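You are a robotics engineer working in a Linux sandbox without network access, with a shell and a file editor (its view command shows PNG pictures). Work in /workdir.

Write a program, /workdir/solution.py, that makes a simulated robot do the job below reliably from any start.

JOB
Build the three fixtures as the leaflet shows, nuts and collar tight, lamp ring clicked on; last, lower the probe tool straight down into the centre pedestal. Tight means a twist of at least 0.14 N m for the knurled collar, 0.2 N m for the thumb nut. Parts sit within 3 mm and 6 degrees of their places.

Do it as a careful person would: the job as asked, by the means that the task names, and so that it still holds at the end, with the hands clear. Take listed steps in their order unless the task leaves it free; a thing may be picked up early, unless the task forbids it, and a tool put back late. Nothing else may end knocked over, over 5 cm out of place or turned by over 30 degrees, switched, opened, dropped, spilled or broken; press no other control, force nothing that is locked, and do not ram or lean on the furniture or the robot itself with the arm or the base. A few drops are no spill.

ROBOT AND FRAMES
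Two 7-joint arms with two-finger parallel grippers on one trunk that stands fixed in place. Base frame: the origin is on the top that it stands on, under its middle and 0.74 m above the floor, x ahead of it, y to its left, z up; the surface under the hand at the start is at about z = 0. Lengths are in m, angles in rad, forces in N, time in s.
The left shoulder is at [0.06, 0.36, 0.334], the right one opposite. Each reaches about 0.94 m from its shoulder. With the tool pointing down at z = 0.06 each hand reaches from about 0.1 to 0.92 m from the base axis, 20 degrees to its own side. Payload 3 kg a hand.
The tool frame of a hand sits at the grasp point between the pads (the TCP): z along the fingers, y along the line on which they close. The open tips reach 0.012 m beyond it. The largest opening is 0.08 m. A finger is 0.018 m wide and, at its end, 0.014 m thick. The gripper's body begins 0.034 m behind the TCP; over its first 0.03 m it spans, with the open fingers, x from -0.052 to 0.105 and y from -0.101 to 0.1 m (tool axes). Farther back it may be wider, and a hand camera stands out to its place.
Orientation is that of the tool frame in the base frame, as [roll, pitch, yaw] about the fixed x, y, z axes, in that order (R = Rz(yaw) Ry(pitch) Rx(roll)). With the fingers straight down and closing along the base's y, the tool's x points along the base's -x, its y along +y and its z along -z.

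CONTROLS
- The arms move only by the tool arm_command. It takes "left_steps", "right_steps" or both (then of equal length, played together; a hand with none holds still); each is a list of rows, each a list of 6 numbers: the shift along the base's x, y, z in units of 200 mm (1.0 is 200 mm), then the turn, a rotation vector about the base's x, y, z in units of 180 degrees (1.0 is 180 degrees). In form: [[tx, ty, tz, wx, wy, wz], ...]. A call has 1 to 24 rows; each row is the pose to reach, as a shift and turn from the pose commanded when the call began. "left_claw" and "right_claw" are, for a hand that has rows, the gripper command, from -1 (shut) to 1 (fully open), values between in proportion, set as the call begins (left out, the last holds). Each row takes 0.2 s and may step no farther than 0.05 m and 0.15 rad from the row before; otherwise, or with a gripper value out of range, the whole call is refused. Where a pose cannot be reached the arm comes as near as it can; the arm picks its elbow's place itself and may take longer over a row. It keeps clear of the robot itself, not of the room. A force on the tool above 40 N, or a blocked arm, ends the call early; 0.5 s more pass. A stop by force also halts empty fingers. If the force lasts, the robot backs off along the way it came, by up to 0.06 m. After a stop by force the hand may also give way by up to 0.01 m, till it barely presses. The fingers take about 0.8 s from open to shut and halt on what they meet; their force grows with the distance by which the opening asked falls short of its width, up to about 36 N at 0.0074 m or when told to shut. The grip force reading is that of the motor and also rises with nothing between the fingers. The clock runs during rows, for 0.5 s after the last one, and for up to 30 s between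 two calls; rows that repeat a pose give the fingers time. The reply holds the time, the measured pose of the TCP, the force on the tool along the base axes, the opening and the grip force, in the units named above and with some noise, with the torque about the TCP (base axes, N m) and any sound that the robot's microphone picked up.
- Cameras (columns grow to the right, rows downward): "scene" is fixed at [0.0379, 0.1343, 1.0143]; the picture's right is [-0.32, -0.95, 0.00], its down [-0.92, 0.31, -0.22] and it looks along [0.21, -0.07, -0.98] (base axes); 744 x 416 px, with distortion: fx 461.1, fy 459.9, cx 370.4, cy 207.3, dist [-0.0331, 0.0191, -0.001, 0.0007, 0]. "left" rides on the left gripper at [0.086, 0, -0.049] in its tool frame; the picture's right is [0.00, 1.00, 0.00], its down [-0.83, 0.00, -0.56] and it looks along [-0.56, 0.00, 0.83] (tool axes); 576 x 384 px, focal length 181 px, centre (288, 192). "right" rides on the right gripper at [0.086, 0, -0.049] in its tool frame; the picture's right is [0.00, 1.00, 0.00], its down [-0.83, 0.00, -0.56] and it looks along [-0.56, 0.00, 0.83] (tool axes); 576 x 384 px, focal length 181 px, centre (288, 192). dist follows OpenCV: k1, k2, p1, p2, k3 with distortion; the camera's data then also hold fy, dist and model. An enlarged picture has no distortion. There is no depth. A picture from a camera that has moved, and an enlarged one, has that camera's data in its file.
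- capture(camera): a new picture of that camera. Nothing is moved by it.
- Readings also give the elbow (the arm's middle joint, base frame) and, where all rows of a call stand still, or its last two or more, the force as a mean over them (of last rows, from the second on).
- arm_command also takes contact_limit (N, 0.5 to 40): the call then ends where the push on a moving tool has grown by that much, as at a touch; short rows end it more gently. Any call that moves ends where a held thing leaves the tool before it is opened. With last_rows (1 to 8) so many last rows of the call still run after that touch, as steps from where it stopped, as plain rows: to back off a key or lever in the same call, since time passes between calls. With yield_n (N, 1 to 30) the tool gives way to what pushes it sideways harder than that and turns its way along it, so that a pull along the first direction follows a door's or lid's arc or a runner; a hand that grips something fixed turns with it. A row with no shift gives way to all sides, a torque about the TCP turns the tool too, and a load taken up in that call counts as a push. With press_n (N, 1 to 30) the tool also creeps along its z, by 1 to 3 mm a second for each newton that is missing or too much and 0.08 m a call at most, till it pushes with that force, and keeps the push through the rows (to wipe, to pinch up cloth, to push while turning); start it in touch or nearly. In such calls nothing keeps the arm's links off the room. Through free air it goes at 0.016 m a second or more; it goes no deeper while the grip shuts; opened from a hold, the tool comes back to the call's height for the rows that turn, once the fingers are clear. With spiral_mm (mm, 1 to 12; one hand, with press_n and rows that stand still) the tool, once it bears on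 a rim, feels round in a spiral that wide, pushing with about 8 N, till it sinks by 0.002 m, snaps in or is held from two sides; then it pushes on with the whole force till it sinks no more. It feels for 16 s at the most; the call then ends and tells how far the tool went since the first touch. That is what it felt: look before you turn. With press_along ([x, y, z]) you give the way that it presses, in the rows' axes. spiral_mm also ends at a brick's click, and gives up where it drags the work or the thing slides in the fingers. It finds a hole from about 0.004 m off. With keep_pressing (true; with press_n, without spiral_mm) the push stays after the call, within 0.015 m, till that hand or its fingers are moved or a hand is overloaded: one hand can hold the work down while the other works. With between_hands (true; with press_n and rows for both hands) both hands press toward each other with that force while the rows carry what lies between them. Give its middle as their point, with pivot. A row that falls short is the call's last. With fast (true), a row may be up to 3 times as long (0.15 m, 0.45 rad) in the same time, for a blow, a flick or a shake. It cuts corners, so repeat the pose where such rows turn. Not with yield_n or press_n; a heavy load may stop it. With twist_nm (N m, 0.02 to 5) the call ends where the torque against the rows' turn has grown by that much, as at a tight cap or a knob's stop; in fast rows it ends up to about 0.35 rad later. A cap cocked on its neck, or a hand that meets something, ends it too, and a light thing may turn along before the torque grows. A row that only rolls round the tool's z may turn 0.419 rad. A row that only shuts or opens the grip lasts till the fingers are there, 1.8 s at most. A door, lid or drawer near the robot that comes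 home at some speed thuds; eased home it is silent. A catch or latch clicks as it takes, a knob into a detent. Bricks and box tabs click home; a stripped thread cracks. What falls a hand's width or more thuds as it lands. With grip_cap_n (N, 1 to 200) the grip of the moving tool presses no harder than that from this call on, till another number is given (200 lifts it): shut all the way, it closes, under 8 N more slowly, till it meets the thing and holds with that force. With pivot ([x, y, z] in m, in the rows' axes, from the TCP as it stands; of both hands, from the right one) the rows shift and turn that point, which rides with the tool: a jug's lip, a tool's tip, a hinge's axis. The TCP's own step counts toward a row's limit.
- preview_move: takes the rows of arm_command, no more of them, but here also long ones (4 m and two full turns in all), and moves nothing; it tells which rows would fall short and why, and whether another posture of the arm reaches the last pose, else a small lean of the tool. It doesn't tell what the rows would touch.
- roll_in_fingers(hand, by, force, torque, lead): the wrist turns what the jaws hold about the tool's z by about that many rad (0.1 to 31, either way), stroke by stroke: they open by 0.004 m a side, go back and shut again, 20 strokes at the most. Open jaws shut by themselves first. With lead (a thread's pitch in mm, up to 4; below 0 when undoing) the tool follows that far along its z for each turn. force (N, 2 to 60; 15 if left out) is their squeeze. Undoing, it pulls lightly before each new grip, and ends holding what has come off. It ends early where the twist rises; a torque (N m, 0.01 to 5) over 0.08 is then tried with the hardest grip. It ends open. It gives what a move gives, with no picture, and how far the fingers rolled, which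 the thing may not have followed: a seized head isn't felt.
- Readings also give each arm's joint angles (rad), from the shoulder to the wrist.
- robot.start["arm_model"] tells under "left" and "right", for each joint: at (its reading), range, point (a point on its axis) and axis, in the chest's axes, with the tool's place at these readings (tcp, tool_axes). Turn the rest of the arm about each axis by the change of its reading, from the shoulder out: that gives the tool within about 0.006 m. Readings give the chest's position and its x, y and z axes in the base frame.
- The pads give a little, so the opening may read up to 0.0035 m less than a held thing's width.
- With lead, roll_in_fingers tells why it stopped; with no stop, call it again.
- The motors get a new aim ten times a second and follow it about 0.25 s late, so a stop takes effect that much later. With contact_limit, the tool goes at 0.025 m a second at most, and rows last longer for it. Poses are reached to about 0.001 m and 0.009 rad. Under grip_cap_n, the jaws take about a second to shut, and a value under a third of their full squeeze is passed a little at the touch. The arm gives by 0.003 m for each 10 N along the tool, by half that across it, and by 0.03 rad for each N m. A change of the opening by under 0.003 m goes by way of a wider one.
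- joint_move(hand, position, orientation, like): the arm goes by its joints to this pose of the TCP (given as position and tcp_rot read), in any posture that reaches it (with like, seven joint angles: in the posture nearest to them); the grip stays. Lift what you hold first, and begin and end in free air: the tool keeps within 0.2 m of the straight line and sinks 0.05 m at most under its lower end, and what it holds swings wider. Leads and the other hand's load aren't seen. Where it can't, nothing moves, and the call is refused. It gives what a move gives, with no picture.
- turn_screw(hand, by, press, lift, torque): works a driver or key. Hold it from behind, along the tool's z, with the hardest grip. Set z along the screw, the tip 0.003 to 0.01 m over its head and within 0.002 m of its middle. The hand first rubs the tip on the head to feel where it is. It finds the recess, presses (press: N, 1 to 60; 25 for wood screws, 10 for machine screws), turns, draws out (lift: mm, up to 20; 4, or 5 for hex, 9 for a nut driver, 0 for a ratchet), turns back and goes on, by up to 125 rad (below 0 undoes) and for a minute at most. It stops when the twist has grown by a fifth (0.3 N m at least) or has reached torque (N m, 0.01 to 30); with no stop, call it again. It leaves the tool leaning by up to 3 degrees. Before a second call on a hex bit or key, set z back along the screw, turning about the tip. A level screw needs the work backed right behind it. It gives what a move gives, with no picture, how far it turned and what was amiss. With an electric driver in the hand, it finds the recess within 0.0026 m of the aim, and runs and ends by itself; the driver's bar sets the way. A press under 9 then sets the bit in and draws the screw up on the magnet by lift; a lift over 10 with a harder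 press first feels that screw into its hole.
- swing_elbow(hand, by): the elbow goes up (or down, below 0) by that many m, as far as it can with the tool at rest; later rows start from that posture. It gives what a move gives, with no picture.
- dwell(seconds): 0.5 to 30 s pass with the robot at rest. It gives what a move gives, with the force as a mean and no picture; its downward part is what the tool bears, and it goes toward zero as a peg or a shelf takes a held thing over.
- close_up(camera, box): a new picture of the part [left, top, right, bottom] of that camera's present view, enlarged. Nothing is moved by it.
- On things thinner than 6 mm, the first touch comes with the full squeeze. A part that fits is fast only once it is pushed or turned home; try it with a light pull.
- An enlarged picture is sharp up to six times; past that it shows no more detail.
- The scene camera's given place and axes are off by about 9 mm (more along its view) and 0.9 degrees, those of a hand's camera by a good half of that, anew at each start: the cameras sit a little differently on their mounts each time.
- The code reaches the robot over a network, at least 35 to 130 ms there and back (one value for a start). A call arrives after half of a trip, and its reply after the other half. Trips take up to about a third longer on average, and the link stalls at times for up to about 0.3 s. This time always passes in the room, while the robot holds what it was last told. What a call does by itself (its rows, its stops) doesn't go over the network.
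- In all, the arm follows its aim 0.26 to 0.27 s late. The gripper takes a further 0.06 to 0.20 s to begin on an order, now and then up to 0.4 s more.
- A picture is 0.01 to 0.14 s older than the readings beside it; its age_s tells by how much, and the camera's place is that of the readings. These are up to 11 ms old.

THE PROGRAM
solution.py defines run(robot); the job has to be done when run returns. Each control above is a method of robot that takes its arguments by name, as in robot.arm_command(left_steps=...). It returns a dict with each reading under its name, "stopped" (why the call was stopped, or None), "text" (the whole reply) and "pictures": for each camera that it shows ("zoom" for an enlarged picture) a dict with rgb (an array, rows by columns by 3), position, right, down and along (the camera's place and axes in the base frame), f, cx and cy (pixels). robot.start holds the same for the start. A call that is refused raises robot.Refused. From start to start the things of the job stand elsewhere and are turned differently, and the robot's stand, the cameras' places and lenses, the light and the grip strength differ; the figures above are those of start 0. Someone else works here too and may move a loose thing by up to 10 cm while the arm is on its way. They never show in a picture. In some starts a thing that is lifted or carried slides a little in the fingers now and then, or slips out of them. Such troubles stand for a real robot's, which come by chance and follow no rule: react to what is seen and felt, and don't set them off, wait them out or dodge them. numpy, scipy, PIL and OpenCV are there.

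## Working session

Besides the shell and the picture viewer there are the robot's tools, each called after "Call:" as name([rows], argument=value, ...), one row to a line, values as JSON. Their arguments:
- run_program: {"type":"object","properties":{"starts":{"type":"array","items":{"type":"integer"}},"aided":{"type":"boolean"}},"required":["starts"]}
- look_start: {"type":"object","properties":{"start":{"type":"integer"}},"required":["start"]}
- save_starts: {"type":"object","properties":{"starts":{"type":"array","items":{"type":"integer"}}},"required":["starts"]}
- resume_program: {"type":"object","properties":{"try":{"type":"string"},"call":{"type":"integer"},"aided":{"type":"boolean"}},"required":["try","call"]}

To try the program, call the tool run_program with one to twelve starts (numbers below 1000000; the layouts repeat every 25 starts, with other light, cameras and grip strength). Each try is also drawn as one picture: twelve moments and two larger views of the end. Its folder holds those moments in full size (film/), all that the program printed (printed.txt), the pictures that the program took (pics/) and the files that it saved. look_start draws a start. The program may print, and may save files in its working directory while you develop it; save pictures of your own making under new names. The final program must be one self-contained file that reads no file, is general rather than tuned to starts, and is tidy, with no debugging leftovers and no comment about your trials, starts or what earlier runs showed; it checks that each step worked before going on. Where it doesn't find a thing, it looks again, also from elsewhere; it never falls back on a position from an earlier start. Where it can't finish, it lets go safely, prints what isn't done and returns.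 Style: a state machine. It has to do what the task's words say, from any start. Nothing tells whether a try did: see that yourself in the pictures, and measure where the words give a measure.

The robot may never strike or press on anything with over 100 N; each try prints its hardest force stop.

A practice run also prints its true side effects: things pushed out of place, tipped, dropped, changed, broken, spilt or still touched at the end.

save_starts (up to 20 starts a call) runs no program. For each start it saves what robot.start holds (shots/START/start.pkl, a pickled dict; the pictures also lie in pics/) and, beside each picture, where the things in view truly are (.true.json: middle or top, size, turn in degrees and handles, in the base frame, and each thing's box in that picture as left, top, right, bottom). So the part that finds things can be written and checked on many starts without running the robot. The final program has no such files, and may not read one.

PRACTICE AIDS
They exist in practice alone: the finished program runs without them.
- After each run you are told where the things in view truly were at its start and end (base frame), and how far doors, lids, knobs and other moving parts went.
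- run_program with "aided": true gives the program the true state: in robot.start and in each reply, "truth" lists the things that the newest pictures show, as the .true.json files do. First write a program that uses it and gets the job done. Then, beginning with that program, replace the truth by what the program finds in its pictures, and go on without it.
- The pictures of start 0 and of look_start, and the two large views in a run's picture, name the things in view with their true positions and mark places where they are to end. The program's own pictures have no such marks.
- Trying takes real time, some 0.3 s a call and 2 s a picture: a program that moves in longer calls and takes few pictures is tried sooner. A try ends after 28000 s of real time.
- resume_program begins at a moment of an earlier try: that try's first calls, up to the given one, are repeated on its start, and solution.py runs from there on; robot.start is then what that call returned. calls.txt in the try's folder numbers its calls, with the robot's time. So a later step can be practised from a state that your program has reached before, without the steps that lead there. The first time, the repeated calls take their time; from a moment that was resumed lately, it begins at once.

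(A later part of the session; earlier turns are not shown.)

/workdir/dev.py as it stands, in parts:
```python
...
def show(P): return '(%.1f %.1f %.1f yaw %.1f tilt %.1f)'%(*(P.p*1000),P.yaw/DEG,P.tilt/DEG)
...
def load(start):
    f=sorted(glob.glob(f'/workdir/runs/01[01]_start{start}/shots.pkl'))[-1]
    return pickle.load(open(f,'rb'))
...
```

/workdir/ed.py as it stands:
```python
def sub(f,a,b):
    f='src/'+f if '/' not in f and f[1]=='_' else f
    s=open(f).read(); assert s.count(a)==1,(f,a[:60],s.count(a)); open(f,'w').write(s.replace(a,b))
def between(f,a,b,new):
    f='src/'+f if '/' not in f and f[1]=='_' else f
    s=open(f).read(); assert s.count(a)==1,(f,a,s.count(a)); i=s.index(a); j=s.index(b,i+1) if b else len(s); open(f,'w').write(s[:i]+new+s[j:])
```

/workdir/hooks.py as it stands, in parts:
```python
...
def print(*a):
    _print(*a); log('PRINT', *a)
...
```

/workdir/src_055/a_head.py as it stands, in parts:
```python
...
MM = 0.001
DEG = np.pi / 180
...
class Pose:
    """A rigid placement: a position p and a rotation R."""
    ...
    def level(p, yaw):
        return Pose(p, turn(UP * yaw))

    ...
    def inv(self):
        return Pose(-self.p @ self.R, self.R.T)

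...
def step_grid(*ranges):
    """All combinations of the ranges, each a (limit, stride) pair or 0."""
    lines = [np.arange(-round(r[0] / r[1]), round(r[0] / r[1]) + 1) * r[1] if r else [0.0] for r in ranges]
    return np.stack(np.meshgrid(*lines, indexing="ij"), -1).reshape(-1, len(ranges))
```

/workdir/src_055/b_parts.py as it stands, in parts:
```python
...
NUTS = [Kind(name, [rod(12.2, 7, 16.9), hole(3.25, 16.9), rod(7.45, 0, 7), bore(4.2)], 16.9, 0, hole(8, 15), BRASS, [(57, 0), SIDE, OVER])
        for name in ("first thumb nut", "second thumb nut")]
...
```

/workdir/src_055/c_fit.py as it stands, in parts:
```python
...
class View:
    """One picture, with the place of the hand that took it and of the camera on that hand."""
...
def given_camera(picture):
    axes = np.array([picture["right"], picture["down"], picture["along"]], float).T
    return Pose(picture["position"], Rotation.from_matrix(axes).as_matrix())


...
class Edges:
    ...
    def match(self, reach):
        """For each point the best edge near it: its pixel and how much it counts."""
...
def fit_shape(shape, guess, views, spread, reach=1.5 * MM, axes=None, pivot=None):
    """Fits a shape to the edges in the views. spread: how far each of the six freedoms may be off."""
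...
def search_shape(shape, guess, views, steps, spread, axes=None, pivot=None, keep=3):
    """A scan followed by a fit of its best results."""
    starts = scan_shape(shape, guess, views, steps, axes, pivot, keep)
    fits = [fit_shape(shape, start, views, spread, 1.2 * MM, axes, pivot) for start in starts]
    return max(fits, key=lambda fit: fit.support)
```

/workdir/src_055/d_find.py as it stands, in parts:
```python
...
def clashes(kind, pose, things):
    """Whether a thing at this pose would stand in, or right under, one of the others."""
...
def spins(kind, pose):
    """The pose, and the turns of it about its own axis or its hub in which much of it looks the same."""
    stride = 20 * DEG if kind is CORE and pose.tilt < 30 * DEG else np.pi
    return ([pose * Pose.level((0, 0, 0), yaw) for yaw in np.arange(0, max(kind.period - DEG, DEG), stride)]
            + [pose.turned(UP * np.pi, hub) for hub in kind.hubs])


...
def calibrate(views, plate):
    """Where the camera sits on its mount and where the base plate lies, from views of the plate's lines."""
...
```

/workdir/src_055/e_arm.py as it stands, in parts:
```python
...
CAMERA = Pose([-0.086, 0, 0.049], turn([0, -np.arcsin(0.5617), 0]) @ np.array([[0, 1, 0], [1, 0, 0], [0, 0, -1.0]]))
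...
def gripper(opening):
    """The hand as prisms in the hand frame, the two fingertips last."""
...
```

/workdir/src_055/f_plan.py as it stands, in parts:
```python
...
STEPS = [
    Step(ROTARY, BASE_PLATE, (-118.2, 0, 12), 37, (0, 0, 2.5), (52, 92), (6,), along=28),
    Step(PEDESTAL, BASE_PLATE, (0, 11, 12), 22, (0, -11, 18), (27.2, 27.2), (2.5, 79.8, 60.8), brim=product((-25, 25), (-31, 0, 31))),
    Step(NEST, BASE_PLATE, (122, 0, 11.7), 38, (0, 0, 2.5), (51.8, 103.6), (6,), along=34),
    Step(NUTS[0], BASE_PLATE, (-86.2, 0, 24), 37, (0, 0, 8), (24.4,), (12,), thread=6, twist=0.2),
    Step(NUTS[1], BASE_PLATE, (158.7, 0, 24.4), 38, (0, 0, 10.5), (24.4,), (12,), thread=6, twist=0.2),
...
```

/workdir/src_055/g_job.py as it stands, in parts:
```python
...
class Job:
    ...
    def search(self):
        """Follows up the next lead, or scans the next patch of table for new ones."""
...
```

View /workdir/v/a.png

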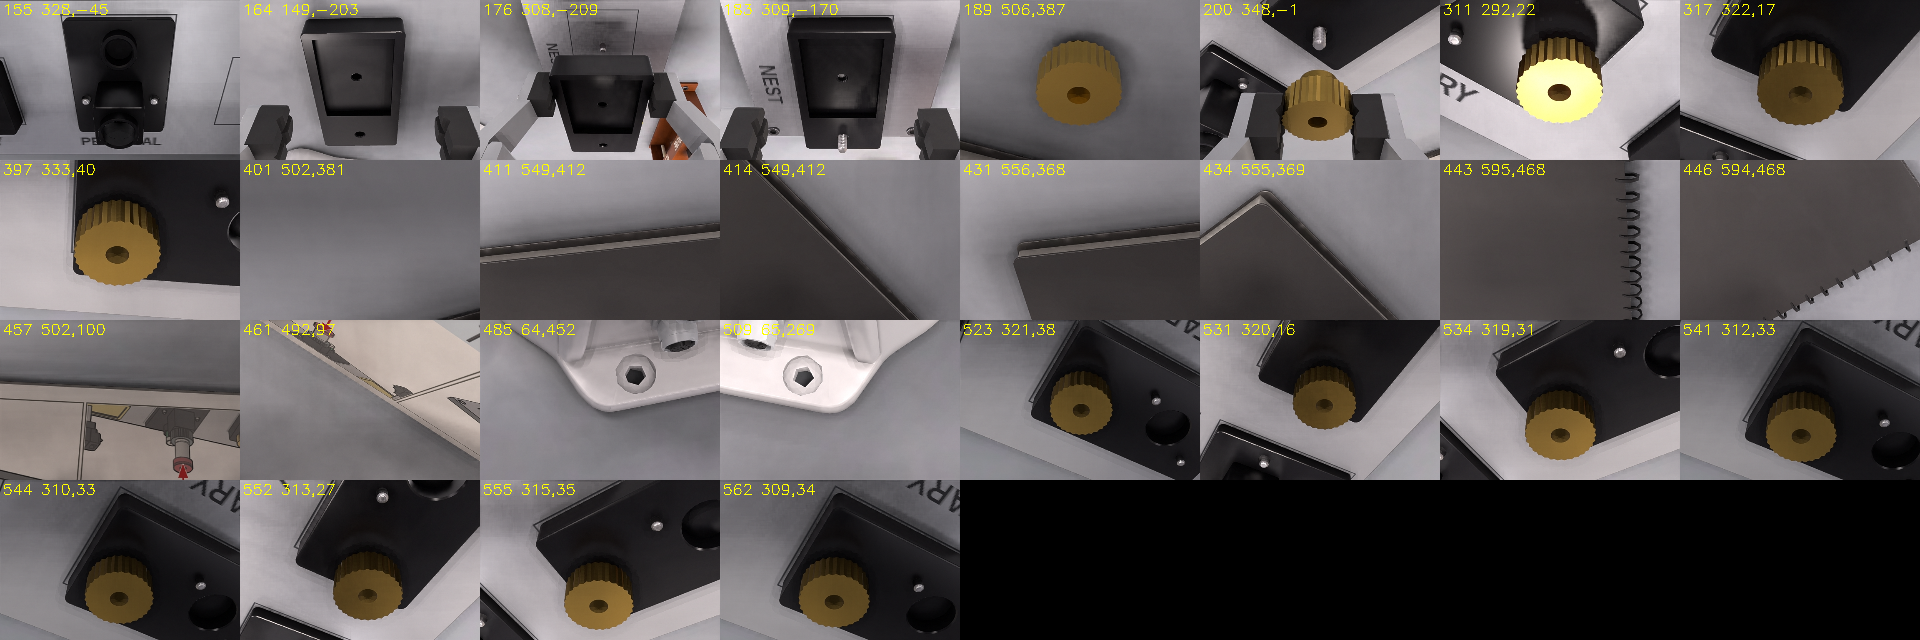

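```bash
cd /workdir && sed -n 1,70p src/d_find.py | cut -c1-200; sed -n 106,215p src/d_find.py | cut -c1-200; sed -n '/    def insert/,/    def retire/p' src/g_job.py | cut -c1-200
```

```text
# ---------------------------------------------------------------- searching the table

def tint_match(tint, colours, view):
    """How well colours (0 to 255) agree with the tint, from 0 to 1."""
    logs = np.log(colours + 8) - view.grey
    tints = logs[..., ::2] - logs[..., 1:2]
    if not tint.any():
        return np.clip(2 - np.linalg.norm(tints, axis=-1) / 0.16, 0, 1)
    way = unit(tint)
    along, across = tints @ way, np.abs(tints @ [-way[1], way[0]])
    return np.clip(along / (0.25 * tint @ way), 0, 1) * np.clip(2 - across / (0.22 * np.abs(along) + 0.02), 0, 1)


def paint_points(kind):
    xy = kind.paint.outline(kind.size / 12)[0]
    return np.c_[xy, np.full(len(xy), kind.paint.high)]


def tint_share(kind, pose, views):
    """The share of the thing's surface that shows its colour."""
    points = pose.to_world(paint_points(kind))
    shares = [np.zeros(1)]
    for view in views:
        pixels = view.project(points)[0]
        shares.append(tint_match(kind.tint, view.sample(pixels), view)[view.inside(pixels)])
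    return np.concatenate(shares).mean()


def shows_coat(kind, pose, views):
    """Whether some of what lies within the thing's outline has the colour of its sides."""
    shares = (tint_match(kind.coat, view.smooth[view.silhouette(pose, kind.shape)], view) for view in views)
    return any(share.sum() > 0.08 * len(share) for share in shares)


def flatten(kind, views, z, low, high, pitch):
    """Edge directions and tint of the views on the level plane at height z; rows run along x."""
    xs, ys = (np.arange(low[k], high[k], pitch) for k in (0, 1))
    grid = np.stack(np.broadcast_arrays(xs[:, None], ys[None, :], z), -1)
    layers = np.zeros((3,) + grid.shape[:2], np.float32)
    for view in views:
        pixels = view.project(grid)[0]
        seen = view.inside(pixels, -0.5)
        if seen.any():
            image = view.sample(pixels)
            layers[:2, seen] = edge_field(image, view.sample(pixels, view.known), 1.1)[seen].T
            layers[2, seen] = tint_match(kind.tint, image[seen], view)
    return layers


def template(points, normals, paint, half, pitch):
    """What the layers of flatten() hold round a thing with these edge points and points of its colour."""
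    kernel = np.zeros((2 * half + 1, 2 * half + 1, 3), np.float32)
    doubled = np.c_[normals[:, 1] ** 2 - normals[:, 0] ** 2, 2 * normals[:, 0] * normals[:, 1]]
    edge_cells, paint_cells = (tuple(np.clip(np.round(xy / pitch + half), 0, 2 * half).astype(int).T) for xy in (points, paint))
    np.add.at(kernel[..., :2], edge_cells, doubled / max(len(points), 1))
    np.add.at(kernel[..., 2], paint_cells, 0.5 / len(paint))
    return kernel


def best_matches(layers, templates, radius, count=12):
    """Where the templates match the layers best: scores, cells and the numbers of the templates."""
    scores = [sum(cv2.filter2D(layers[k], -1, kernel[..., k], borderType=cv2.BORDER_CONSTANT) for k in range(3)) for kernel in templates]
    best, numbers = np.max(scores, 0), np.argmax(scores, 0)
    for _ in range(count):
        i, j = np.unravel_index(best.argmax(), best.shape)
        if best[i, j] < 0.5:
            return
        yield best[i, j], np.array([i, j]), numbers[i, j]
        best[max(i - radius, 0):i + radius + 1, max(j - radius, 0):j + radius + 1] = 0



def clashes(kind, pose, things):
    """Whether a thing at this pose would stand in, or right under, one of the others."""
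    points = pose.to_world(kind.skin[::3])
    for other in things:
        local = other.pose.to_local(points)
        if other.kind is LEAFLET:
            inside = (np.abs(local[:, 0]) < 0.215) & (local[:, 2] < 0)
        else:
            inside = distance(other.kind.shape, local) < -2 * MM
        if inside.mean() > 0.08 or np.linalg.norm(other.pose.to_world(other.kind.middle) - pose.to_world(kind.middle)) < 5 * MM:
            return True
    return False


def propped(kind, pose, eye, things):
    """The lowest pose on the same line of sight at which the thing is clear of the table and the others, or None."""
    middle = pose.to_world(kind.middle)
    close = [thing for thing in things if len(nearby(thing.points, middle, kind.reach + 0.04))]
    poses = (pose.shifted((eye - middle) / (eye - middle)[2] * (height - kind.lowest(pose))) for height in np.arange(0, 0.056, 2 * MM))
    return next((pose for pose in poses if not clashes(kind, pose.shifted(-UP * 1.5 * MM), close)), None)


def spins(kind, pose):
    """The pose, and the turns of it about its own axis or its hub in which much of it looks the same."""
    stride = 20 * DEG if kind is CORE and pose.tilt < 30 * DEG else np.pi
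    return ([pose * Pose.level((0, 0, 0), yaw) for yaw in np.arange(0, max(kind.period - DEG, DEG), stride)]
            + [pose.turned(UP * np.pi, hub) for hub in kind.hubs])


def lookalikes(kind, pose):
    """The poses in which the thing has much the same outline."""
    poses = [pose]
    if pose.tilt > 30 * DEG or kind.rests[-1].tilt > 170 * DEG:
        poses.append(pose.turned([0, np.pi, 0], kind.middle))
    return [spin for each in poses for spin in spins(kind, each)]


def plausible(kind, poses, views, things, share=0.5):
    """Those of the poses that show the thing's colour and are not taken by other things."""
    return (pose for pose in poses if tint_share(kind, pose, views) > share and not clashes(kind, pose, things))


def find_loose(kind, views, zone, things):
    """The best fit of a loose part that stands on the table, or None."""
    spread = [3 * MM, 3 * MM, 0.2 * MM, 0.002, 0.002, 0.1]
    if kind is STEEL:
        spread[2:5] = 10 * MM, 0.3, 0.3
    fits = []
    for start in islice(plausible(kind, candidates(kind, views, zone), views, things), 3):
        fits += [fit_shape(kind.shape, pose, views, spread, 2 * MM) for pose in spins(kind, start)]
        if max(fit.support for fit in fits) > 0.72:
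            break
    return max((fit for fit in fits if fit.support > 0.42), key=lambda fit: fit.support, default=None)


def propped_fits(kind, poses, views, things):
    """Fits from the first two of the poses that show the thing's colour, each set on whatever is under it."""
    starts = filter(None, (propped(kind, pose, views[0].camera.p, things) for pose in poses if tint_share(kind, pose, views) > 0.4))
    spread = [3 * MM, 3 * MM, 2 * MM, 0.15, 0.15, 0.1]
    return [fit_shape(kind.shape, pose, views, spread, 2 * MM, pivot=pose.to_world(kind.middle))
            for start in islice(starts, 2) for pose in spins(kind, start)]


def find_slanted(kind, start, views, shift, swing, keep):
    """The best fit of a part that may be so far from the start in any direction, and tipped by so much."""
    steps = step_grid(*[(shift, 1.5 * MM)] * 3, *[(swing, 8 * DEG)] * 2, 0)
    axes = start.R if not kind.period else np.eye(3)
    return search_shape(kind.shape, start, views, steps, [3 * MM] * 3 + [0.15] * 3, axes, start.to_world(kind.middle), keep)


def masked(view, kind, things, fittings):
    """The view with two masks for telling a thing of this kind from the other things and the robot's fittings.

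    known marks their edges. strange is -1 on the bare table, 0 on them, and 1 on whatever else there is.
    """
    view = copy(view)
    view.known, view.fields = np.zeros_like(view.known), {}
    scale = view.f / view.project(view.on_plane(view.size / 2, 0))[1][0]

    def grown(mask, radius):
        return cv2.distanceTransform(np.uint8(mask == 0), cv2.DIST_L2, 3) <= radius * scale

    alike = np.any([view.silhouette(*item) for item in view.blockers + [(Pose(), fittings)]], 0)
    unlike, stained, tinted = np.zeros_like(alike), np.zeros_like(alike), tint_match(kind.tint, view.smooth, view) > 0.7
    for thing in things:
        if thing.kind is LEAFLET:
            view.known[view.hull(thing.points[thing.points[:, 2] > 0.02])] = 1
            alike |= view.hull(np.vstack([thing.points, thing.points * [1, 1, 0]]))
        elif view.inside(view.project(thing.points)[0], -20).any():
            pixels, depth = view.project(thing.pose.to_world(visible_edges(thing.kind.shape, thing.pose, view, 0.6 * MM)[0]))
            for pixel, radius in zip(np.round(pixels).astype(int), np.maximum(0.7 * MM * view.f / depth, 2)):
                cv2.circle(view.known, pixel.tolist(), round(radius), 1, -1)
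            outline = view.silhouette(thing.pose, thing.kind.shape[thing.kind is BASE_PLATE:])
            if np.linalg.norm(thing.kind.tint - kind.tint) < 0.3:
                alike |= outline
            else:
                unlike |= outline
                stained |= ~grown(~outline, 2 * MM) & tinted & (tint_match(thing.kind.tint, view.smooth, view) < 0.3)
    covered = grown(alike, 1.5 * MM) | grown(unlike, 1.5 * MM) & ~stained
    walls = (np.linalg.norm(view.field(0.7), axis=-1) > 0.3) & ~grown(view.known, MM) | stained
    _, regions, measures, _ = cv2.connectedComponentsWithStats(np.uint8(~grown(walls, 1.5 * MM) & ~covered), connectivity=4)
    wide = np.flatnonzero(measures[:, cv2.CC_STAT_AREA] > 3 * (kind.reach * scale) ** 2)
    bare = np.isin(regions, np.r_[wide, regions[[0, -1]].flat, regions[:, [0, -1]].flat]) & (regions > 0)
    view.strange = np.float32(~covered * (1 - 2 * grown(bare, 1.5 * MM + 1.5 / scale)))
    return view


def strange_spots(kind, views, centre, half):
    def insert(self):
        step, arm = self.step, self.arm
        seated, allowed = self.chosen.goal * Pose.level((0, 0, 0), self.skew) * self.held.inv(), step.thread + 2.2 * MM
        arm.settle(seated.shifted(UP * (step.depth + 1.5 * MM)))
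        self.link.heard = ""
        arm.touch(seated.shifted(-UP * 6 * MM), 7)
        before = np.inf
        while self.holding() and allowed < self.height() < before - 1.5 * MM:
            before = self.height()
            arm.move(arm.aim, rest=2, press_n=10, press_along=[0, 0, -1], spiral_mm=min(2 + self.failures, 4))
        if not self.holding():
            return State.RECOVER
        if self.height() > allowed + (0 if step.thread else np.clip(step.depth - 5 * MM, 0, 4 * MM)):
            arm.move(self.delivery(self.chosen, self.held.inv())[0], speed=0.04, rest=2)
            return self.retry("it did not go in", State.ALIGN)
        if self.skew:
            turns = (-self.skew - np.sign(self.skew) * SLOT_PLAY, -self.skew)
            arm.move(*(arm.aim.shifted(UP * MM).turned(UP * angle, np.zeros(3)) for angle in turns), rest=2)
        return State.SCREW if step.twist else State.CLICK if step.click else State.RELEASE

    def rim(self, yaw):
        """The hand's pose with its fingertips on the rim of the screwed part."""
        return Pose.level(self.chosen.goal.p + UP * (TIP + self.part.height / 2 + 0.5 * MM), yaw)

    def screw(self):
        """Starts the thread under a light push, then runs the part nearly down, setting the fingers back after every few strokes."""
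        arm, twist = self.arm, self.step.twist + TWIST_MARGINS[0]
        stroke = min(arm.roll(arm.aim) + (45 * arm.side + 145) * DEG, 145 * DEG)
        stopped = arm.move(arm.aim.turned(-UP * stroke, np.zeros(3)), press_n=4, press_along=[0, 0, -1], twist_nm=twist)
        angle = 0 if stopped else 2 * np.pi * (min(self.height(), self.step.thread) / PITCH - 0.7)
        arm.set_opening(self.chosen.grip.width + CLEARANCE)
        while angle > 2:
            arm.move(self.rim(arm.pose.yaw), speed=0.03, rest=1)
            reply = self.link.call("roll_in_fingers", hand=arm.hand, by=min(angle, 11.2), force=20, torque=twist, lead=PITCH / MM)
            arm.aim = arm.pose
            angle = 0 if reply["stopped"] or "stopped:" in reply["text"] else angle - 11.2
        arm.move(*arm.unwinding())
        return State.TIGHTEN

    def tighten(self):
        """Turns the part on with the hardest grip, stroke by stroke, until the wrist feels the twist."""
        arm = self.arm
        start = self.rim(arm.bearing(self.chosen.goal.p) + 60 * DEG)
        for margin in TWIST_MARGINS:
            arm.set_opening(self.chosen.grip.width + CLEARANCE)
            arm.move(start.shifted(UP * 4 * MM))
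            arm.settle(start)
            arm.set_opening(0)
            if not self.holding():
                break
            stopped = arm.move(start.turned(-UP * 150 * DEG, np.zeros(3)), twist_nm=self.step.twist + margin)
            arm.aim = arm.pose
            self.fastened = "torque grew" in (stopped or "")
            if self.fastened:
                return State.RELEASE
        return self.retry("it did not get tight", State.RELEASE)

    def click(self):
        """Presses the part home until it is heard to snap on, or holds against a light pull."""
        arm = self.arm
        if "snap" not in self.link.heard:
            arm.move(arm.aim, rest=10, press_n=self.step.click, press_along=[0, 0, -1])
            arm.move(arm.aim, rest=4, press_n=1, press_along=[0, 0, -1])
        if "snap" not in self.link.heard and not arm.touch(arm.aim.shifted(UP * 5 * MM), 4):
            arm.move(self.delivery(self.chosen, self.held.inv())[0], speed=0.04, rest=2)
            return self.retry("it did not click on", State.ALIGN)
        self.fastened = True
        return State.RELEASE

    def release(self):
        goal = self.chosen.goal
        self.scene[self.part] = Pose(np.r_[(self.arm.pose * self.held).p[:2], goal.p[2]], goal.R)
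        self.held, self.inspected = None, False
        self.back_off(self.arm, self.chosen.grip)
        return State.CHECK

    def check(self):
        """Looks at the part where it was left."""
        guess = self.scene[self.part]
        fit = self.refine(self.part, guess, [self.sight(self.arm, (self.part, guess))], 3 * MM)
        if fit.support < SURE or self.chosen.purpose is Purpose.SEAT and not self.seated(fit.pose):
            return State.INSPECT
        self.scene[self.part] = fit.pose
        return State.PLAN

    # ------------------------------------------------------------ ending

    def give_up(self):
        """Tells what is left to do, and puts back what the hand holds."""
        print(f"Stopped at the {self.part.name}: {self.problem}.")
        print("Not done:", ", ".join(step.part.name for step in STEPS[self.done:]))
        if self.held and self.holding():
            place = self.scene[self.part] * self.held.inv()
            self.travel(self.arm, place.shifted(UP * 14 * MM))
            self.arm.touch(self.arm.aim.shifted(-UP * (self.arm.aim * self.held).p[2]), 3)
            self.arm.set_opening(self.chosen.grip.width + CLEARANCE)
        self.held = None
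        return State.RETIRE

    def retire(self):
```

```bash
cd /workdir && sed -n 165,370p runs/055_start119/calls.txt | awk '{printf "%s:%s:%s ", $1,int($2),substr($4,1,5)}'; python3 - <<'E'
import cv2,numpy as np,glob
d='runs/055_start119/pics/'
fs=sorted(glob.glob(d+'0[01]*_zoom.png'))[4:8]
print(fs)
ims=[cv2.imread(f) for f in fs]
cv2.imwrite('v/a.png',np.vstack([np.hstack(ims[0::2]),np.hstack(ims[1::2])]))
E
```

```text
165:249:arm_c 166:250:previ 167:255:arm_c 168:256:arm_c 169:256:previ 170:258:arm_c 171:258:close 172:259:arm_c 173:261:arm_c 174:262:arm_c 175:263:arm_c 176:265:arm_c 177:269:arm_c 178:271:arm_c 179:272:arm_c 180:321:roll_ 181:322:arm_c 182:361:roll_ 183:362:arm_c 184:401:roll_ 185:402:arm_c 186:404:arm_c 187:409:arm_c 188:411:arm_c 189:412:arm_c 190:414:arm_c 191:415:arm_c 192:416:arm_c 193:421:arm_c 194:422:arm_c 195:426:arm_c 196:427:arm_c 197:429:arm_c 198:430:arm_c 199:436:arm_c 200:437:arm_c 201:441:arm_c 202:443:arm_c 203:444:arm_c 204:445:arm_c 205:446:arm_c 206:452:arm_c 207:453:arm_c 208:458:arm_c 209:459:arm_c 210:460:arm_c 211:462:arm_c 212:463:arm_c 213:469:arm_c 214:470:arm_c 215:474:arm_c 216:475:arm_c 217:476:arm_c 218:483:arm_c 219:484:arm_c 220:488:arm_c 221:489:arm_c 222:491:arm_c 223:492:arm_c 224:498:arm_c 225:499:arm_c 226:503:arm_c 227:504:arm_c 228:506:arm_c 229:507:arm_c 230:508:arm_c 231:510:arm_c 232:516:arm_c 233:518:arm_c 234:522:arm_c 235:523:arm_c 236:525:arm_c 237:526:arm_c 238:532:arm_c 239:533:arm_c 240:538:arm_c 241:539:arm_c 242:540:arm_c 243:541:arm_c 244:543:arm_c 245:544:arm_c 246:550:arm_c 247:552:arm_c 248:556:arm_c 249:557:arm_c 250:559:arm_c 251:560:arm_c 252:561:arm_c 253:568:arm_c 254:569:arm_c 255:573:arm_c 256:575:arm_c 257:576:arm_c 258:577:arm_c 259:579:arm_c 260:580:arm_c 261:586:arm_c 262:587:arm_c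 263:592:arm_c 264:593:arm_c 265:594:arm_c 266:595:arm_c 267:597:arm_c 268:603:arm_c 269:605:arm_c 270:606:arm_c 271:606:close 272:607:arm_c 273:610:joint 274:611:joint 275:611:previ 276:613:arm_c 277:613:close 278:614:arm_c 279:616:arm_c 280:617:arm_c 281:618:arm_c 282:620:arm_c 283:621:arm_c 284:628:arm_c 285:630:arm_c 286:631:arm_c 287:631:arm_c 288:637:arm_c 289:638:arm_c 290:639:arm_c 291:640:arm_c 292:647:arm_c 293:648:arm_c 294:652:arm_c 295:654:arm_c 296:655:arm_c 297:656:arm_c 298:663:arm_c 299:664:arm_c 300:669:arm_c 301:670:arm_c 302:671:arm_c 303:672:arm_c 304:674:arm_c 305:675:arm_c 306:682:arm_c 307:683:arm_c 308:687:arm_c 309:688:arm_c 310:690:arm_c 311:691:arm_c 312:692:arm_c 313:693:arm_c 314:700:arm_c 315:701:arm_c 316:705:arm_c 317:706:arm_c 318:708:arm_c 319:709:arm_c 320:710:arm_c 321:717:arm_c 322:718:arm_c 323:722:arm_c 324:723:arm_c 325:724:arm_c 326:731:arm_c 327:732:arm_c 328:736:arm_c 329:737:arm_c 330:739:arm_c 331:740:arm_c 332:742:arm_c 333:743:arm_c 334:749:arm_c 335:750:arm_c 336:754:arm_c 337:756:arm_c 338:757:arm_c 339:758:arm_c 340:760:arm_c 341:761:arm_c 342:767:arm_c 343:768:arm_c 344:773:arm_c 345:774:arm_c 346:775:arm_c 347:777:arm_c 348:778:arm_c 349:779:arm_c 350:780:arm_c 351:782:arm_c 352:783:arm_c 353:783:close 354:786:joint 355:786:previ 356:788:arm_c 357:788:close 358:790:joint 359:792:arm_c 360:792:close 361:792:close 362:792:close 363:792:close 364:798:joint 365:800:arm_c 366:800:close 367:802:joint 368:803:arm_c 369:803:close 370:818:joint ['runs/055_start119/pics/009_zoom.png', 'runs/055_start119/pics/010_zoom.png', 'runs/055_start119/pics/011_zoom.png', 'runs/055_start119/pics/012_zoom.png']
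```

View /workdir/v/a.png

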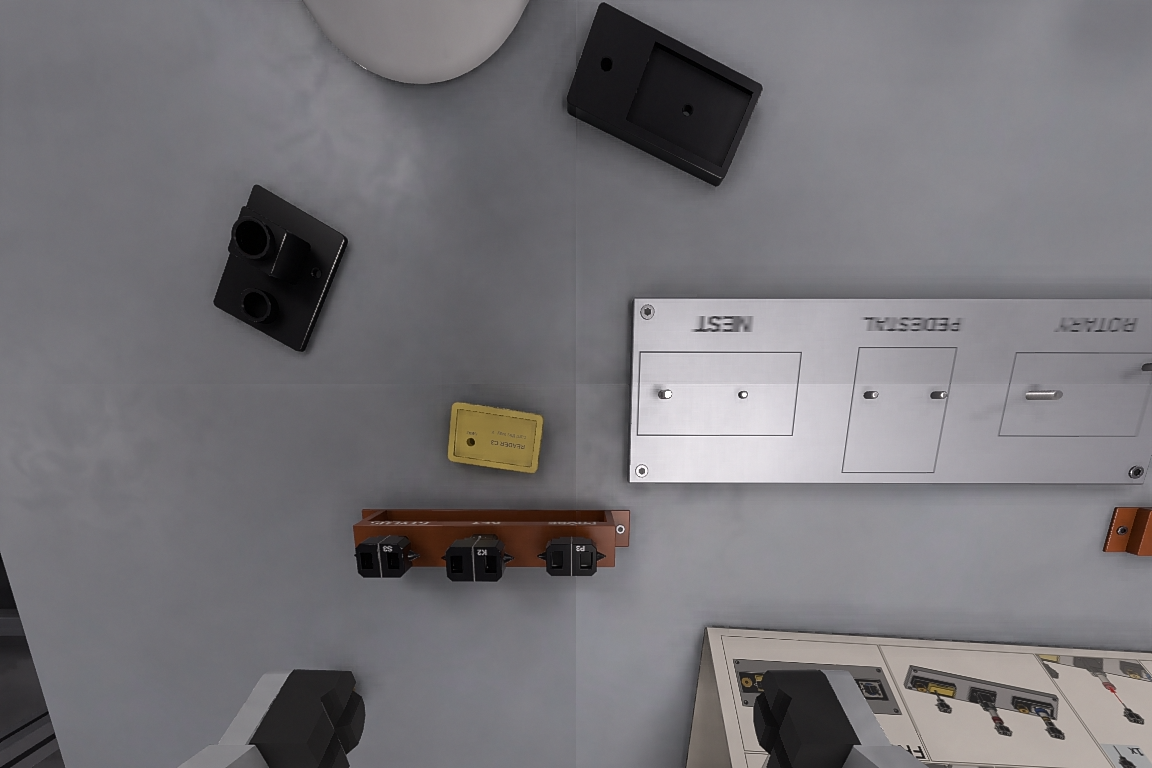

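```bash
cd /workdir && python3 - <<'E'
import re,glob
for f in sorted(glob.glob('runs/0[45][0-9]_*/log.txt'))[-26:]:
    out=[];cur=None
    for l in open(f):
        m=re.match(r'S\d+ #\d+ (\w+) (\w+)',l)
        if m:
            cur=None
            if m[1]=='TIGHTEN': cur=[m[2][:4]]; out.append(cur)
        elif cur is not None and 'twist_nm' in l:
            T=re.search(r'T\[.*?, .*?, (.*?)\]',l)[1]; cur.append(T+('!' if 'stop' in l else ''))
    if out: print(f[5:-8],' | '.join(' '.join(c) for c in out))
E
awk '/TIGHTEN first/,/CHECK/' runs/054_start32/log.txt | head -40 | cut -c1-330; sed -n '/^NUTS/,/^[A-Z]* = /p' src/b_parts.py | head -8; grep -n "def set_opening" -A14 src/e_arm.py; grep -n "def settle" -A18 src/e_arm.py
cat > t19.py <<'E'
from dev import *
import sys,time,re
def pic(f):
    p=json.load(open(f[:-4]+'.json')); p['rgb']=np.array(Image.open(f).convert('RGB')); return p
def V(f,mount=CAMERA):
    p=pic(f); hand=given_camera(p)*CAMERA.inv(); return View(p,hand,mount,[(hand,gripper(0.08))])
d='runs/055_start119'
fs=sorted(glob.glob(d+'/pics/0[0-9][0-9]_*.png'))
P=Pose.level((0.31,-0.05,0),-90*DEG)
cal=[f for f in fs if 'zoom' in f and abs(json.load(open(f[:-4]+'.json'))['cy']-283.6)<0.5 and abs(json.load(open(f[:-4]+'.json'))['cx']-288)<0.5]
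m,P=calibrate([V(f) for f in cal[:5]],P)
seat=P*STEPS[3].seat
for i in (311,317,397):
    v=V(d+'/pics/%d_zoom.png'%i,m)
    f=search_shape(NUTS[0].shape,seat,[v],step_grid((3*MM,MM),(3*MM,MM),(8*MM,MM),0,0,0),[2*MM,2*MM,5*MM,.01,.01,0])
    print(i,show(f.pose),f.support)
E
python3 t19.py
```

```text
045_start14 firs -0.19! | seco 0.0 -0.17! | knur -0.04!
045_start15 firs -0.16! | seco 0.02 -0.24! | knur -0.15!
046_start16 firs 0.06 0.01! | seco 0.01 -0.08!
046_start17 firs -0.01! | seco 0.01 -0.2! | knur -0.07!
046_start18 firs 0.18 0.01! | seco -0.06 0.07! | knur -0.05 0.01 -0.07!
046_start19 firs -0.15! | seco -0.01 -0.16!
050_start41 firs 0.09 -0.07! | seco -0.02 -0.13! | knur -0.01 0.02 -0.11!
050_start42 firs 0.1 -0.24! | seco -0.02 -0.21! | knur 0.0!
051_start21 firs 0.06 -0.19! | seco -0.01 -0.2! | knur -0.08!
051_start44 firs -0.02 -0.02 -0.03 -0.04 -0.01 0.01 0.01 0.0 0.02 -0.02 -0.02 0.01
052_start20 firs -0.23! | seco 0.0 0.04 -0.21! | knur 0.01 -0.16!
052_start22 firs 0.0 -0.05! | seco 0.08 -0.16! | knur -0.12!
052_start23 firs -0.19! | seco -0.02 -0.1! | knur 0.0!
054_start24 firs -0.18! | seco 0.0 0.09 -0.22! | knur -0.08!
054_start31 firs -0.07 -0.18! | seco 0.01 -0.19! | knur -0.04!
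054_start32 firs 0.05 -0.22! | seco 0.02 -0.11! | knur -0.07!
S79 #283 TIGHTEN first thumb nut real 825 
   #284 t555 l1  {'left_claw': -0.19} -> (309.3 37.0 42.9 y119.0 t0.7) o32.9 F[-0.4, -0.1, 0.7] T[0.02, -0.01, 0.03] q[-0.1,0.5,0.8,2.6,-1.1,0.4,-2.5] 
   #285 t560 l24   -> (310.4 36.6 47.8 y-54.1 t0.3) o32.9 F[-0.3, 0.5, 0.2] T[-0.04, 0.02, 0.04] q[0.5,0.3,0.3,2.7,-0.4,0.2,0.3] 
   #286 t563 l8   -> (309.5 36.7 49.4 y8.0 t0.3) o32.9 F[0.0, -0.2, 0.6] T[0.01, 0.03, -0.02] q[0.8,0.3,0.1,2.7,-0.1,0.2,1.2] 
   #287 t564 l3   -> (309.6 36.6 45.1 y7.8 t0.2) o32.9 F[-0.3, 0.3, 0.5] T[0.0, 0.0, -0.01] q[0.8,0.3,0.1,2.7,-0.1,0.2,1.2] 
   #288 t565 l1  {'left_claw': -1.0} -> (309.6 36.1 45.2 y7.8 t0.3) o24.0 F[0.4, -3.4, 0.4] T[0.0, -0.03, 0.0] q[0.8,0.3,0.1,2.7,-0.1,0.2,1.2] 
   #289 t569 l19  {'twist_nm': 0.28} -> (310.1 36.3 44.8 y-142.2 t0.3) o24.0 F[0.9, 0.9, -0.5] T[0.02, 0.01, 0.05] q[0.2,0.4,0.6,2.6,-0.8,0.3,-1.0] 
   #290 t570 l1  {'left_claw': -0.19} -> (310.0 36.2 44.8 y-142.3 t0.3) o32.8 F[0.7, -0.3, 0.1] T[0.01, -0.01, 0.0] q[0.2,0.4,0.6,2.6,-0.8,0.3,-1.0] 
   #291 t575 l19   -> (310.3 37.3 49.3 y7.8 t0.2) o32.8 F[0.2, 0.1, -0.4] T[0.01, -0.01, -0.03] q[0.8,0.3,0.1,2.7,-0.2,0.2,1.2] 
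   #292 t576 l3   -> (310.1 36.6 45.8 y7.6 t0.3) o32.8 F[-0.4, -0.8, 0.6] T[0.01, 0.01, 0.04] q[0.8,0.3,0.1,2.7,-0.2,0.2,1.2] 
   #293 t578 l4   -> (309.2 36.5 44.3 y7.6 t0.2) o32.8 F[0.1, 0.4, -0.3] T[0.02, 0.01, 0.01] q[0.8,0.3,0.1,2.7,-0.2,0.2,1.2] 
   #294 t579 l4   -> (310.5 37.6 45.4 y7.6 t0.3) o32.8 F[0.0, 0.1, 0.2] T[-0.01, 0.02, 0.02] q[0.8,0.3,0.1,2.7,-0.2,0.2,1.2] 
   #295 t580 l4   -> (310.4 36.6 44.8 y8.1 t0.4) o32.8 F[0.2, -0.3, 0.0] T[-0.02, -0.02, 0.0] q[0.8,0.3,0.1,2.7,-0.2,0.2,1.2] 
   #296 t581 l1  {'left_claw': -1.0} -> (310.7 36.5 45.7 y8.0 t0.5) o24.1 F[0.7, -2.0, 1.8] T[0.04, 0.0, -0.04] q[0.8,0.3,0.1,2.7,-0.2,0.2,1.2] 
  *#297 t584 l19  {'twist_nm': 0.28} -> (309.8 36.2 45.2 y-42.5 t0.3) o23.6 F[1.1, 1.0, 0.4] T[0.02, -0.07, -0.22] q[0.6,0.3,0.3,2.7,-0.4,0.2,0.5] stop row 8: the torque grew by the amount asked
S80 #297 RELEASE first thumb nut real 870 height 0.15
   #298 t585 l1  {'left_claw': -0.19} -> (309.7 36.2 45.2 y-41.9 t0.3) o32.4 F[0.8, 0.1, -0.3] T[0.02, -0.08, 0.01] q[0.6,0.3,0.3,2.7,-0.4,0.2,0.5] 
   #299 t586 l5   -> (309.7 36.8 89.9 y-41.4 t0.5) o32.4 F[0.7, 0.5, 1.0] T[-0.02, 0.04, 0.0] q[0.5,0.1,0.4,2.7,-0.2,0.3,0.3] 
S81 #299 CHECK first thumb nut real 875 
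NUTS = [Kind(name, [rod(12.2, 7, 16.9), hole(3.25, 16.9), rod(7.45, 0, 7), bore(4.2)], 16.9, 0, hole(8, 15), BRASS, [(57, 0), SIDE, OVER])
        for name in ("first thumb nut", "second thumb nut")]
BLUE_RING = Kind("blue ring", [rod(14.9, 0, 9), hole(11, 9), bore(11)], 9, 0, hole(13, 8), (-0.68, 0.56), [SIDE])
LAMP_RING = Kind("lamp ring", [rod(11.3, 0.1, 9.3), hole(3.15, 9.5), bore(9.6)], 9.5, 0, hole(7.5, 9), RED, [SIDE, OVER])
COLLAR = Kind("knurled collar", [rod(13.65, 0, 13), hole(8.8, 13), bore(11.2)], 13, 0, hole(11.2, 12), topples=[SIDE, OVER])
235:    def set_opening(self, opening):
236-        return self.move(self.aim, opening=opening)
237-
238-    def wrist(self, pose):
239-        flange, axis = pose.to_world(UP * 0.207), pose.R[:, 2]
240-        inward = self.shoulder + UP * 0.1 - flange
241-        return flange + 0.088 * unit(inward - axis * (inward @ axis))
242-
243-    def apart(self, pose):
244-        """How far the arm at this pose is from the camera's mast, and from the room that the other arm takes up while parked."""
245-        reach, mast = (self.wrist(pose) - self.base)[:2], (MAST_FOOT - self.base)[:2]
246-        beside = np.linalg.norm(mast - reach * np.clip(mast @ reach / (reach @ reach), 0, 1))
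247-        return min(np.linalg.norm((pose.to_world(UP * 0.15) - self.other_arm)[:2]) - 0.2, 2 * (beside - 0.13))
248-
249-    def slack(self, pose):
219:    def settle(self, pose, above=UP):
220-        """Comes down to the pose in shrinking steps and works off what is missing, as finely as the arm steps."""
221-        gap = np.linalg.norm(pose.p - self.aim.p)
222-        self.move(*[pose.shifted(above * back * MM) for back in (20, 9, 4, 1.5, 0) if back * MM < max(gap - MM, 5 * MM)])
223-        raised = pose.shifted(above * 2 * MM)
224-        for share in (0.3, 0.6, 0.6):
225-            miss, swing = self.pose.p - pose.p, turn_of(self.pose.R @ pose.R.T)
226-            if np.abs(miss).max() < 0.75 * MM and np.abs(swing).max() < 0.5 * DEG:
227-                break
228-            self.aim = Pose(pose.p + share * miss, turn(share * swing) @ pose.R)
229-            self.move(raised, pose, raised, pose)
230-
231-    def touch(self, pose, force):
232-        """Creeps toward the pose until it meets that force. Returns why it was stopped, or None."""
233-        return self.move(pose, speed=0.0125, contact_limit=force)
234-
235-    def set_opening(self, opening):
236-        return self.move(self.aim, opening=opening)
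237-
311 (310.8 37.0 24.9 yaw -90.1 tilt 0.2) 0.9975360035896301
317 (310.1 37.2 24.8 yaw -90.1 tilt 0.3) 0.9731118083000183
397 (310.1 36.6 25.0 yaw -90.1 tilt 0.2) 0.9846363663673401
```

```bash
cd /workdir && cat > solution.py <<'E'
import numpy as np
def run(robot):
    def show(tag,r):
        print(tag,'z%.1f'%(r['left_position'][2]*1000),'yaw%.0f'%np.degrees(r['left_tcp_rot'][2]),'o%.1f'%(r['left_opening']*1000),'g',r['left_gripper_force'],'F',r['left_wrist_force'],'T',r['left_ft_torque'],(r['stopped'] or '')[:50])
    def go(tag,rows,**k):
        r=robot.arm_command(left_steps=rows,**k); show(tag,r); return r
    def turn(deg,n,dz=0): return [[0,0,dz/200*(i+1)/n,0,0,deg/180*(i+1)/n] for i in range(n)]
    show('start',robot.start)
    for k in range(3):
        for j in range(5): go('turn%d'%k,turn(-30,4))
        go('open',turn(0,1),left_claw=-0.19); go('back',turn(150,8)); go('shut',turn(0,1),left_claw=-1)
    for tw,n,deg in ((0.28,19,150),(0.24,19,150),(0.24,7,150),(0.28,7,150),(0.24,24,40),(0.21,19,150)):
        y0=robot.dwell(seconds=0.5)['left_tcp_rot'][2]
        r=go('twist%.2f/%d'%(tw,n),turn(-deg,n),twist_nm=tw)
        d=np.degrees((y0-r['left_tcp_rot'][2]+1)%(2*np.pi)-1)
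        go('open',turn(0,1),left_claw=-0.19); go('back',turn(d,8)); go('shut',turn(0,1),left_claw=-1)
    go('open',turn(0,1),left_claw=-0.19); go('down',turn(0,3,-5)); go('shut',turn(0,4),left_claw=-1,grip_cap_n=200)
    for j in range(3): go('deep',turn(-30,4))
    go('open',turn(0,1),left_claw=-0.19); go('back',turn(90,8))
    r=robot.roll_in_fingers(hand='left',by=1.0,force=60,torque=0.3,lead=1); show('roll',r); print(r['text'][:700])
E
cat > p26.py <<'E'
from ed import *
sub('d_find.py','''def propped(kind, pose, eye, things):''','''def doubles(kind, pose, things):
    """Whether what was fitted at this pose is one of the other things, one that looks the same."""
    return kind in NUTS and clashes(kind, pose, [thing for thing in things if thing.kind in NUTS and thing.kind is not kind])


def propped(kind, pose, eye, things):''')
sub('d_find.py','''        fits += [fit_shape(kind.shape, pose, views, spread, 2 * MM) for pose in spins(kind, start)]
        if max(fit.support for fit in fits) > 0.72:
''','''        found = (fit_shape(kind.shape, pose, views, spread, 2 * MM) for pose in spins(kind, start))
        fits += [fit for fit in found if not doubles(kind, fit.pose, things)]
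        if any(fit.support > 0.72 for fit in fits):
''')
E
grep -n "class Kind" -A22 src/*.py | cut -c1-170; grep -n "class Thing" -A10 src/*.py | cut -c1-170; grep -n "^def distance" -A14 src/*.py | cut -c1-170
```

```text
src/b_parts.py:4:class Kind:
src/b_parts.py-5-    """What a thing looks like.
src/b_parts.py-6-
src/b_parts.py-7-    face: the height of the outline by which it is searched for.
src/b_parts.py-8-    period: the turn after which it looks the same (0 for a round thing).
src/b_parts.py-9-    paint: a prism inside it, on whose outline the colour is read.
src/b_parts.py-10-    tint: its colour against the table's, as log red/green and log blue/green.
src/b_parts.py-11-    topples: the turns about u and v, in degrees, after which it can also lie still.
src/b_parts.py-12-    hub: the middle (u, v) of its most striking feature, if that is off its own middle.
src/b_parts.py-13-    coat: the tint of its sides, if that is another.
src/b_parts.py-14-    """
src/b_parts.py-15-
src/b_parts.py-16-    def __init__(self, name, shape, face=0, period=360, paint=None, tint=(0, 0), topples=(), hub=None, coat=None):
src/b_parts.py-17-        self.name, self.shape, self.paint, self.tint, self.coat = name, shape, paint, np.array(tint), np.array(coat or tint)
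src/b_parts.py-18-        self.hubs = [np.r_[hub, 0] * MM] if hub else []
src/b_parts.py-19-        self.face, self.period = face * MM, period * DEG
src/b_parts.py-20-        self.height = max(prism.high for prism in shape)
src/b_parts.py-21-        self.middle = UP * self.height / 2
src/b_parts.py-22-        self.size = shape_size(shape)
src/b_parts.py-23-        self.reach = np.hypot(self.size, self.height / 2)
src/b_parts.py-24-        self.skin = skin(shape)
src/b_parts.py-25-        self.rests = [self.grounded(Pose(-self.middle).turned(np.r_[angles, 0] * DEG, self.middle)) for angles in [(0, 0), *topples]]
src/b_parts.py-26-
src/b_parts.py:121:class Thing:
src/b_parts.py-122-    """A thing of some kind and where it was last seen."""
src/b_parts.py-123-
src/b_parts.py-124-    def __init__(self, kind, pose):
src/b_parts.py-125-        self.kind, self.pose, self.points = kind, pose, pose.to_world(kind.skin)
src/b_parts.py-126-
src/b_parts.py-127-
src/a_head.py:171:def distance(shape, points):
src/a_head.py-172-    """Signed distance of each point (last axis x, y, z) from the shape."""
src/a_head.py-173-    x, y, z = np.reshape(points, (-1, 3)).T.astype(np.float32, order="C")
src/a_head.py-174-    u, v, half_u, half_v, corner, middle, half_height = np.float32([prism.measures for prism in bodies(shape)]).T[..., None]
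src/a_head.py-175-
src/a_head.py-176-    def beyond(a, b):
src/a_head.py-177-        return np.sqrt(np.maximum(a, 0) ** 2 + np.maximum(b, 0) ** 2) + np.minimum(np.maximum(a, b), 0)
src/a_head.py-178-
src/a_head.py-179-    side = beyond(np.abs(x - u) - half_u, np.abs(y - v) - half_v) - corner
src/a_head.py-180-    return beyond(side, np.abs(z - middle) - half_height).min(0).reshape(np.shape(points)[:-1])
src/a_head.py-181-
src/a_head.py-182-
src/a_head.py-183-def nearby(points, centre, radius):
src/a_head.py-184-    """Those of the points that are within the radius of the centre, seen from above."""
src/a_head.py-185-    return points[(points[:, 0] - centre[0]) ** 2 + (points[:, 1] - centre[1]) ** 2 < radius ** 2]
```

Call:
resume_program(try="055_start119", call=192)

```text
start 119: the program ran to its end; ended at 530 s after 63 calls; force stops 0; side effects: none; picture: runs/056_start119/film.png
truly, at the start (base frame, m): rotary base middle [0.131, 0.194, 0.009], turned -113.0 degrees; steel plate middle [0.22, 0.232, 0.003], turned -111.0 degrees; chrome barrel middle [0.405, 0.288, 0.022], turned -90.0 degrees; blue ring middle [0.194, 0.298, 0.005], turned -126.0 degrees; brass core middle [0.405, 0.246, 0.02], turned -90.0 degrees; trial key tool middle [0.405, -0.325, 0.056], turned -90.0 degrees; pedestal block middle [0.234, -0.458, 0.02], turned -119.0 degrees; green cell middle [0.239, 0.411, 0.013], turned -85.0 degrees; spring contact middle [0.405, 0.204, 0.024], turned -90.0 degrees; pedestal barrel middle [0.405, 0.162, 0.035], turned -90.0 degrees; trial probe tool middle [0.405, -0.269, 0.047], turned -90.0 degrees; nest base middle [0.141, -0.215, 0.006], turned -113.0 degrees; reader housing middle [0.339, -0.322, 0.007], turned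 -98.0 degrees; knurled collar middle [0.36, 0.329, 0.007], turned -104.0 degrees; lamp ring middle [0.382, 0.397, 0.005], turned -61.0 degrees; thumb nut middle [0.504, 0.385, 0.009], turned -113.0 degrees
truly, at the end (base frame, m): steel plate middle [0.22, 0.232, 0.003], turned -111.0 degrees; chrome barrel middle [0.405, 0.288, 0.022], turned -90.0 degrees; brass core middle [0.405, 0.246, 0.02], turned -90.0 degrees; trial key tool middle [0.405, -0.325, 0.056], turned -90.0 degrees; pedestal block middle [0.321, -0.05, 0.032], turned -90.0 degrees; spring contact middle [0.405, 0.204, 0.024], turned -90.0 degrees; pedestal barrel middle [0.405, 0.162, 0.035], turned -90.0 degrees; trial probe tool middle [0.405, -0.269, 0.047], turned -90.0 degrees; nest base middle [0.31, -0.172, 0.018], turned -90.0 degrees; reader housing middle [0.339, -0.322, 0.007], turned -98.0 degrees; trial stylus tool middle [0.405, -0.381, 0.047], turned -90.0 degrees; knurled collar middle [0.36, 0.329, 0.007], turned -104.0 degrees; lamp ring middle [0.382, 0.397, 0.005], turned -61.0 degrees; thumb nut middle [0.31, 0.036, 0.033], turned 151.0 degrees; thumb nut middle [0.534, -0.453, 0.009], turned -99.0 degrees; leaflet middle [0.591, 0.038, 0.133], turned -93.0 degrees
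1 o32.3 g 0.0 F [0.4, 0.5, -0.2] T [-0.03, -0.01, 0.02] 
back z46.0 yaw-172 o32.3 g 0.1 F [0.0, 0.2, 0.5] T [0.02, 0.03, 0.01] 
shut z46.3 yaw-172 o23.9 g 22.4 F [0.9, -2.4, -0.7] T [-0.08, 0.01, 0.09] 
twist0.28/7 z46.4 yaw38 o24.4 g 22.0 F [1.3, -2.6, 1.9] T [0.05, 0.01, 0.09] 
open z45.6 yaw38 o32.4 g 0.0 F [-0.2, -0.9, 0.2] T [0.04, -0.01, 0.0] 
back z45.2 yaw-172 o32.4 g 0.1 F [-0.4, -0.9, 0.8] T [0.04, 0.0, 0.02] 
shut z45.6 yaw-172 o24.1 g 21.4 F [1.1, -2.9, 1.1] T [-0.03, 0.0, 0.0] 
twist0.24/24 z45.3 yaw148 o24.1 g 22.1 F [-0.3, 2.0, 1.0] T [-0.07, 0.04, 0.07] 
open z45.3 yaw147 o32.3 g 0.1 F [0.7, -0.3, 0.5] T [0.0, -0.03, -0.03] 
back z45.7 yaw-172 o32.3 g 0.1 F [-0.2, 0.2, -0.6] T [-0.01, -0.03, -0.01] 
shut z45.8 yaw-172 o24.2 g 22.3 F [0.8, -2.1, 0.0] T [-0.03, -0.02, 0.01] 
twist0.21/19 z45.7 yaw164 o23.6 g 22.1 F [0.7, -1.6, -0.2] T [-0.07, 0.01, 0.13] stopped in row 5 (left hand): the torque grew by t
open z45.7 yaw164 o32.7 g 0.0 F [0.8, 0.6, 0.0] T [-0.02, 0.0, 0.02] 
back z46.4 yaw-173 o32.7 g 0.0 F [-0.8, -0.5, 0.7] T [-0.02, 0.01, 0.04] 
shut z46.2 yaw-173 o24.3 g 21.7 F [0.7, -3.9, 0.3] T [0.1, 0.01, 0.0] 
open z46.1 yaw-173 o32.5 g 0.2 F [0.4, -0.8, -0.5] T [0.01, 0.01, -0.02] 
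down z41.3 yaw-173 o32.5 g 0.2 F [-0.7, -0.3, 2.2] T [0.06, 0.06, 0.02] 
shut z42.0 yaw-172 o24.1 g 21.7 F [0.2, -1.2, 4.4] T [0.11, -0.03, 0.02] 
deep z41.9 yaw158 o24.1 g 22.3 F [0.4, -0.9, 2.1] T [0.02, 0.0, 0.19] 
deep z41.9 yaw128 o24.1 g 22.6 F [0.1, 1.2, 3.7] T [0.0, -0.03, 0.16] 
deep z41.8 yaw98 o24.3 g 22.2 F [0.9, 0.1, 2.8] T [0.02, 0.03, 0.21] 
open z40.7 yaw98 o32.2 g 0.1 F [0.3, -0.1, 1.0] T [-0.02, 0.03, 0.04] 
back z41.6 yaw-172 o32.2 g 0.0 F [-0.1, 0.8, 0.2] T [0.0, -0.03, -0.08] 
roll z41.9 yaw130 o38.1 g 0.1 F [-0.1, -0.3, -0.6] T [-0.03, 0.01, -0.01] 
clock: 529.9
left_position: [0.3082, 0.037, 0.0419]
left_tcp_rot: [3.14, 0.005, 2.274]
left_wrist_force: [-0.1, -0.3, -0.6]
left_mean force: [0.19, 0.43, 0.33]
left_ft_torque: [-0.03, 0.01, -0.01]
left_opening: 0.0381
left_gripper_force: 0.1
left_joint angles: [0.604, 0.309, 0.229, 2.66, -0.386, 0.188, 0.335]
left_elbow: [0.1895, 0.2474, 0.607]
right_position: [0.36, -0.6397, 0.28]
right_tcp_rot: [-3.14, 0.0, 2.793]
right_wrist_force: [-0.2, 0.6, 0.4]
right_mean force: [-0.03, -0.05, -0.02]
right_ft_torque: [0.01, 0.03, 0.0]
right_opening: 0.0352
right_gripper_force: 0.0
right_joint angles: [-0.73, -0.349, -0.021, 2.587, -0.01, 0.906, -0.393]
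right_elbow: [0.0342, -0.3422, 0.6585]
chest posi
```

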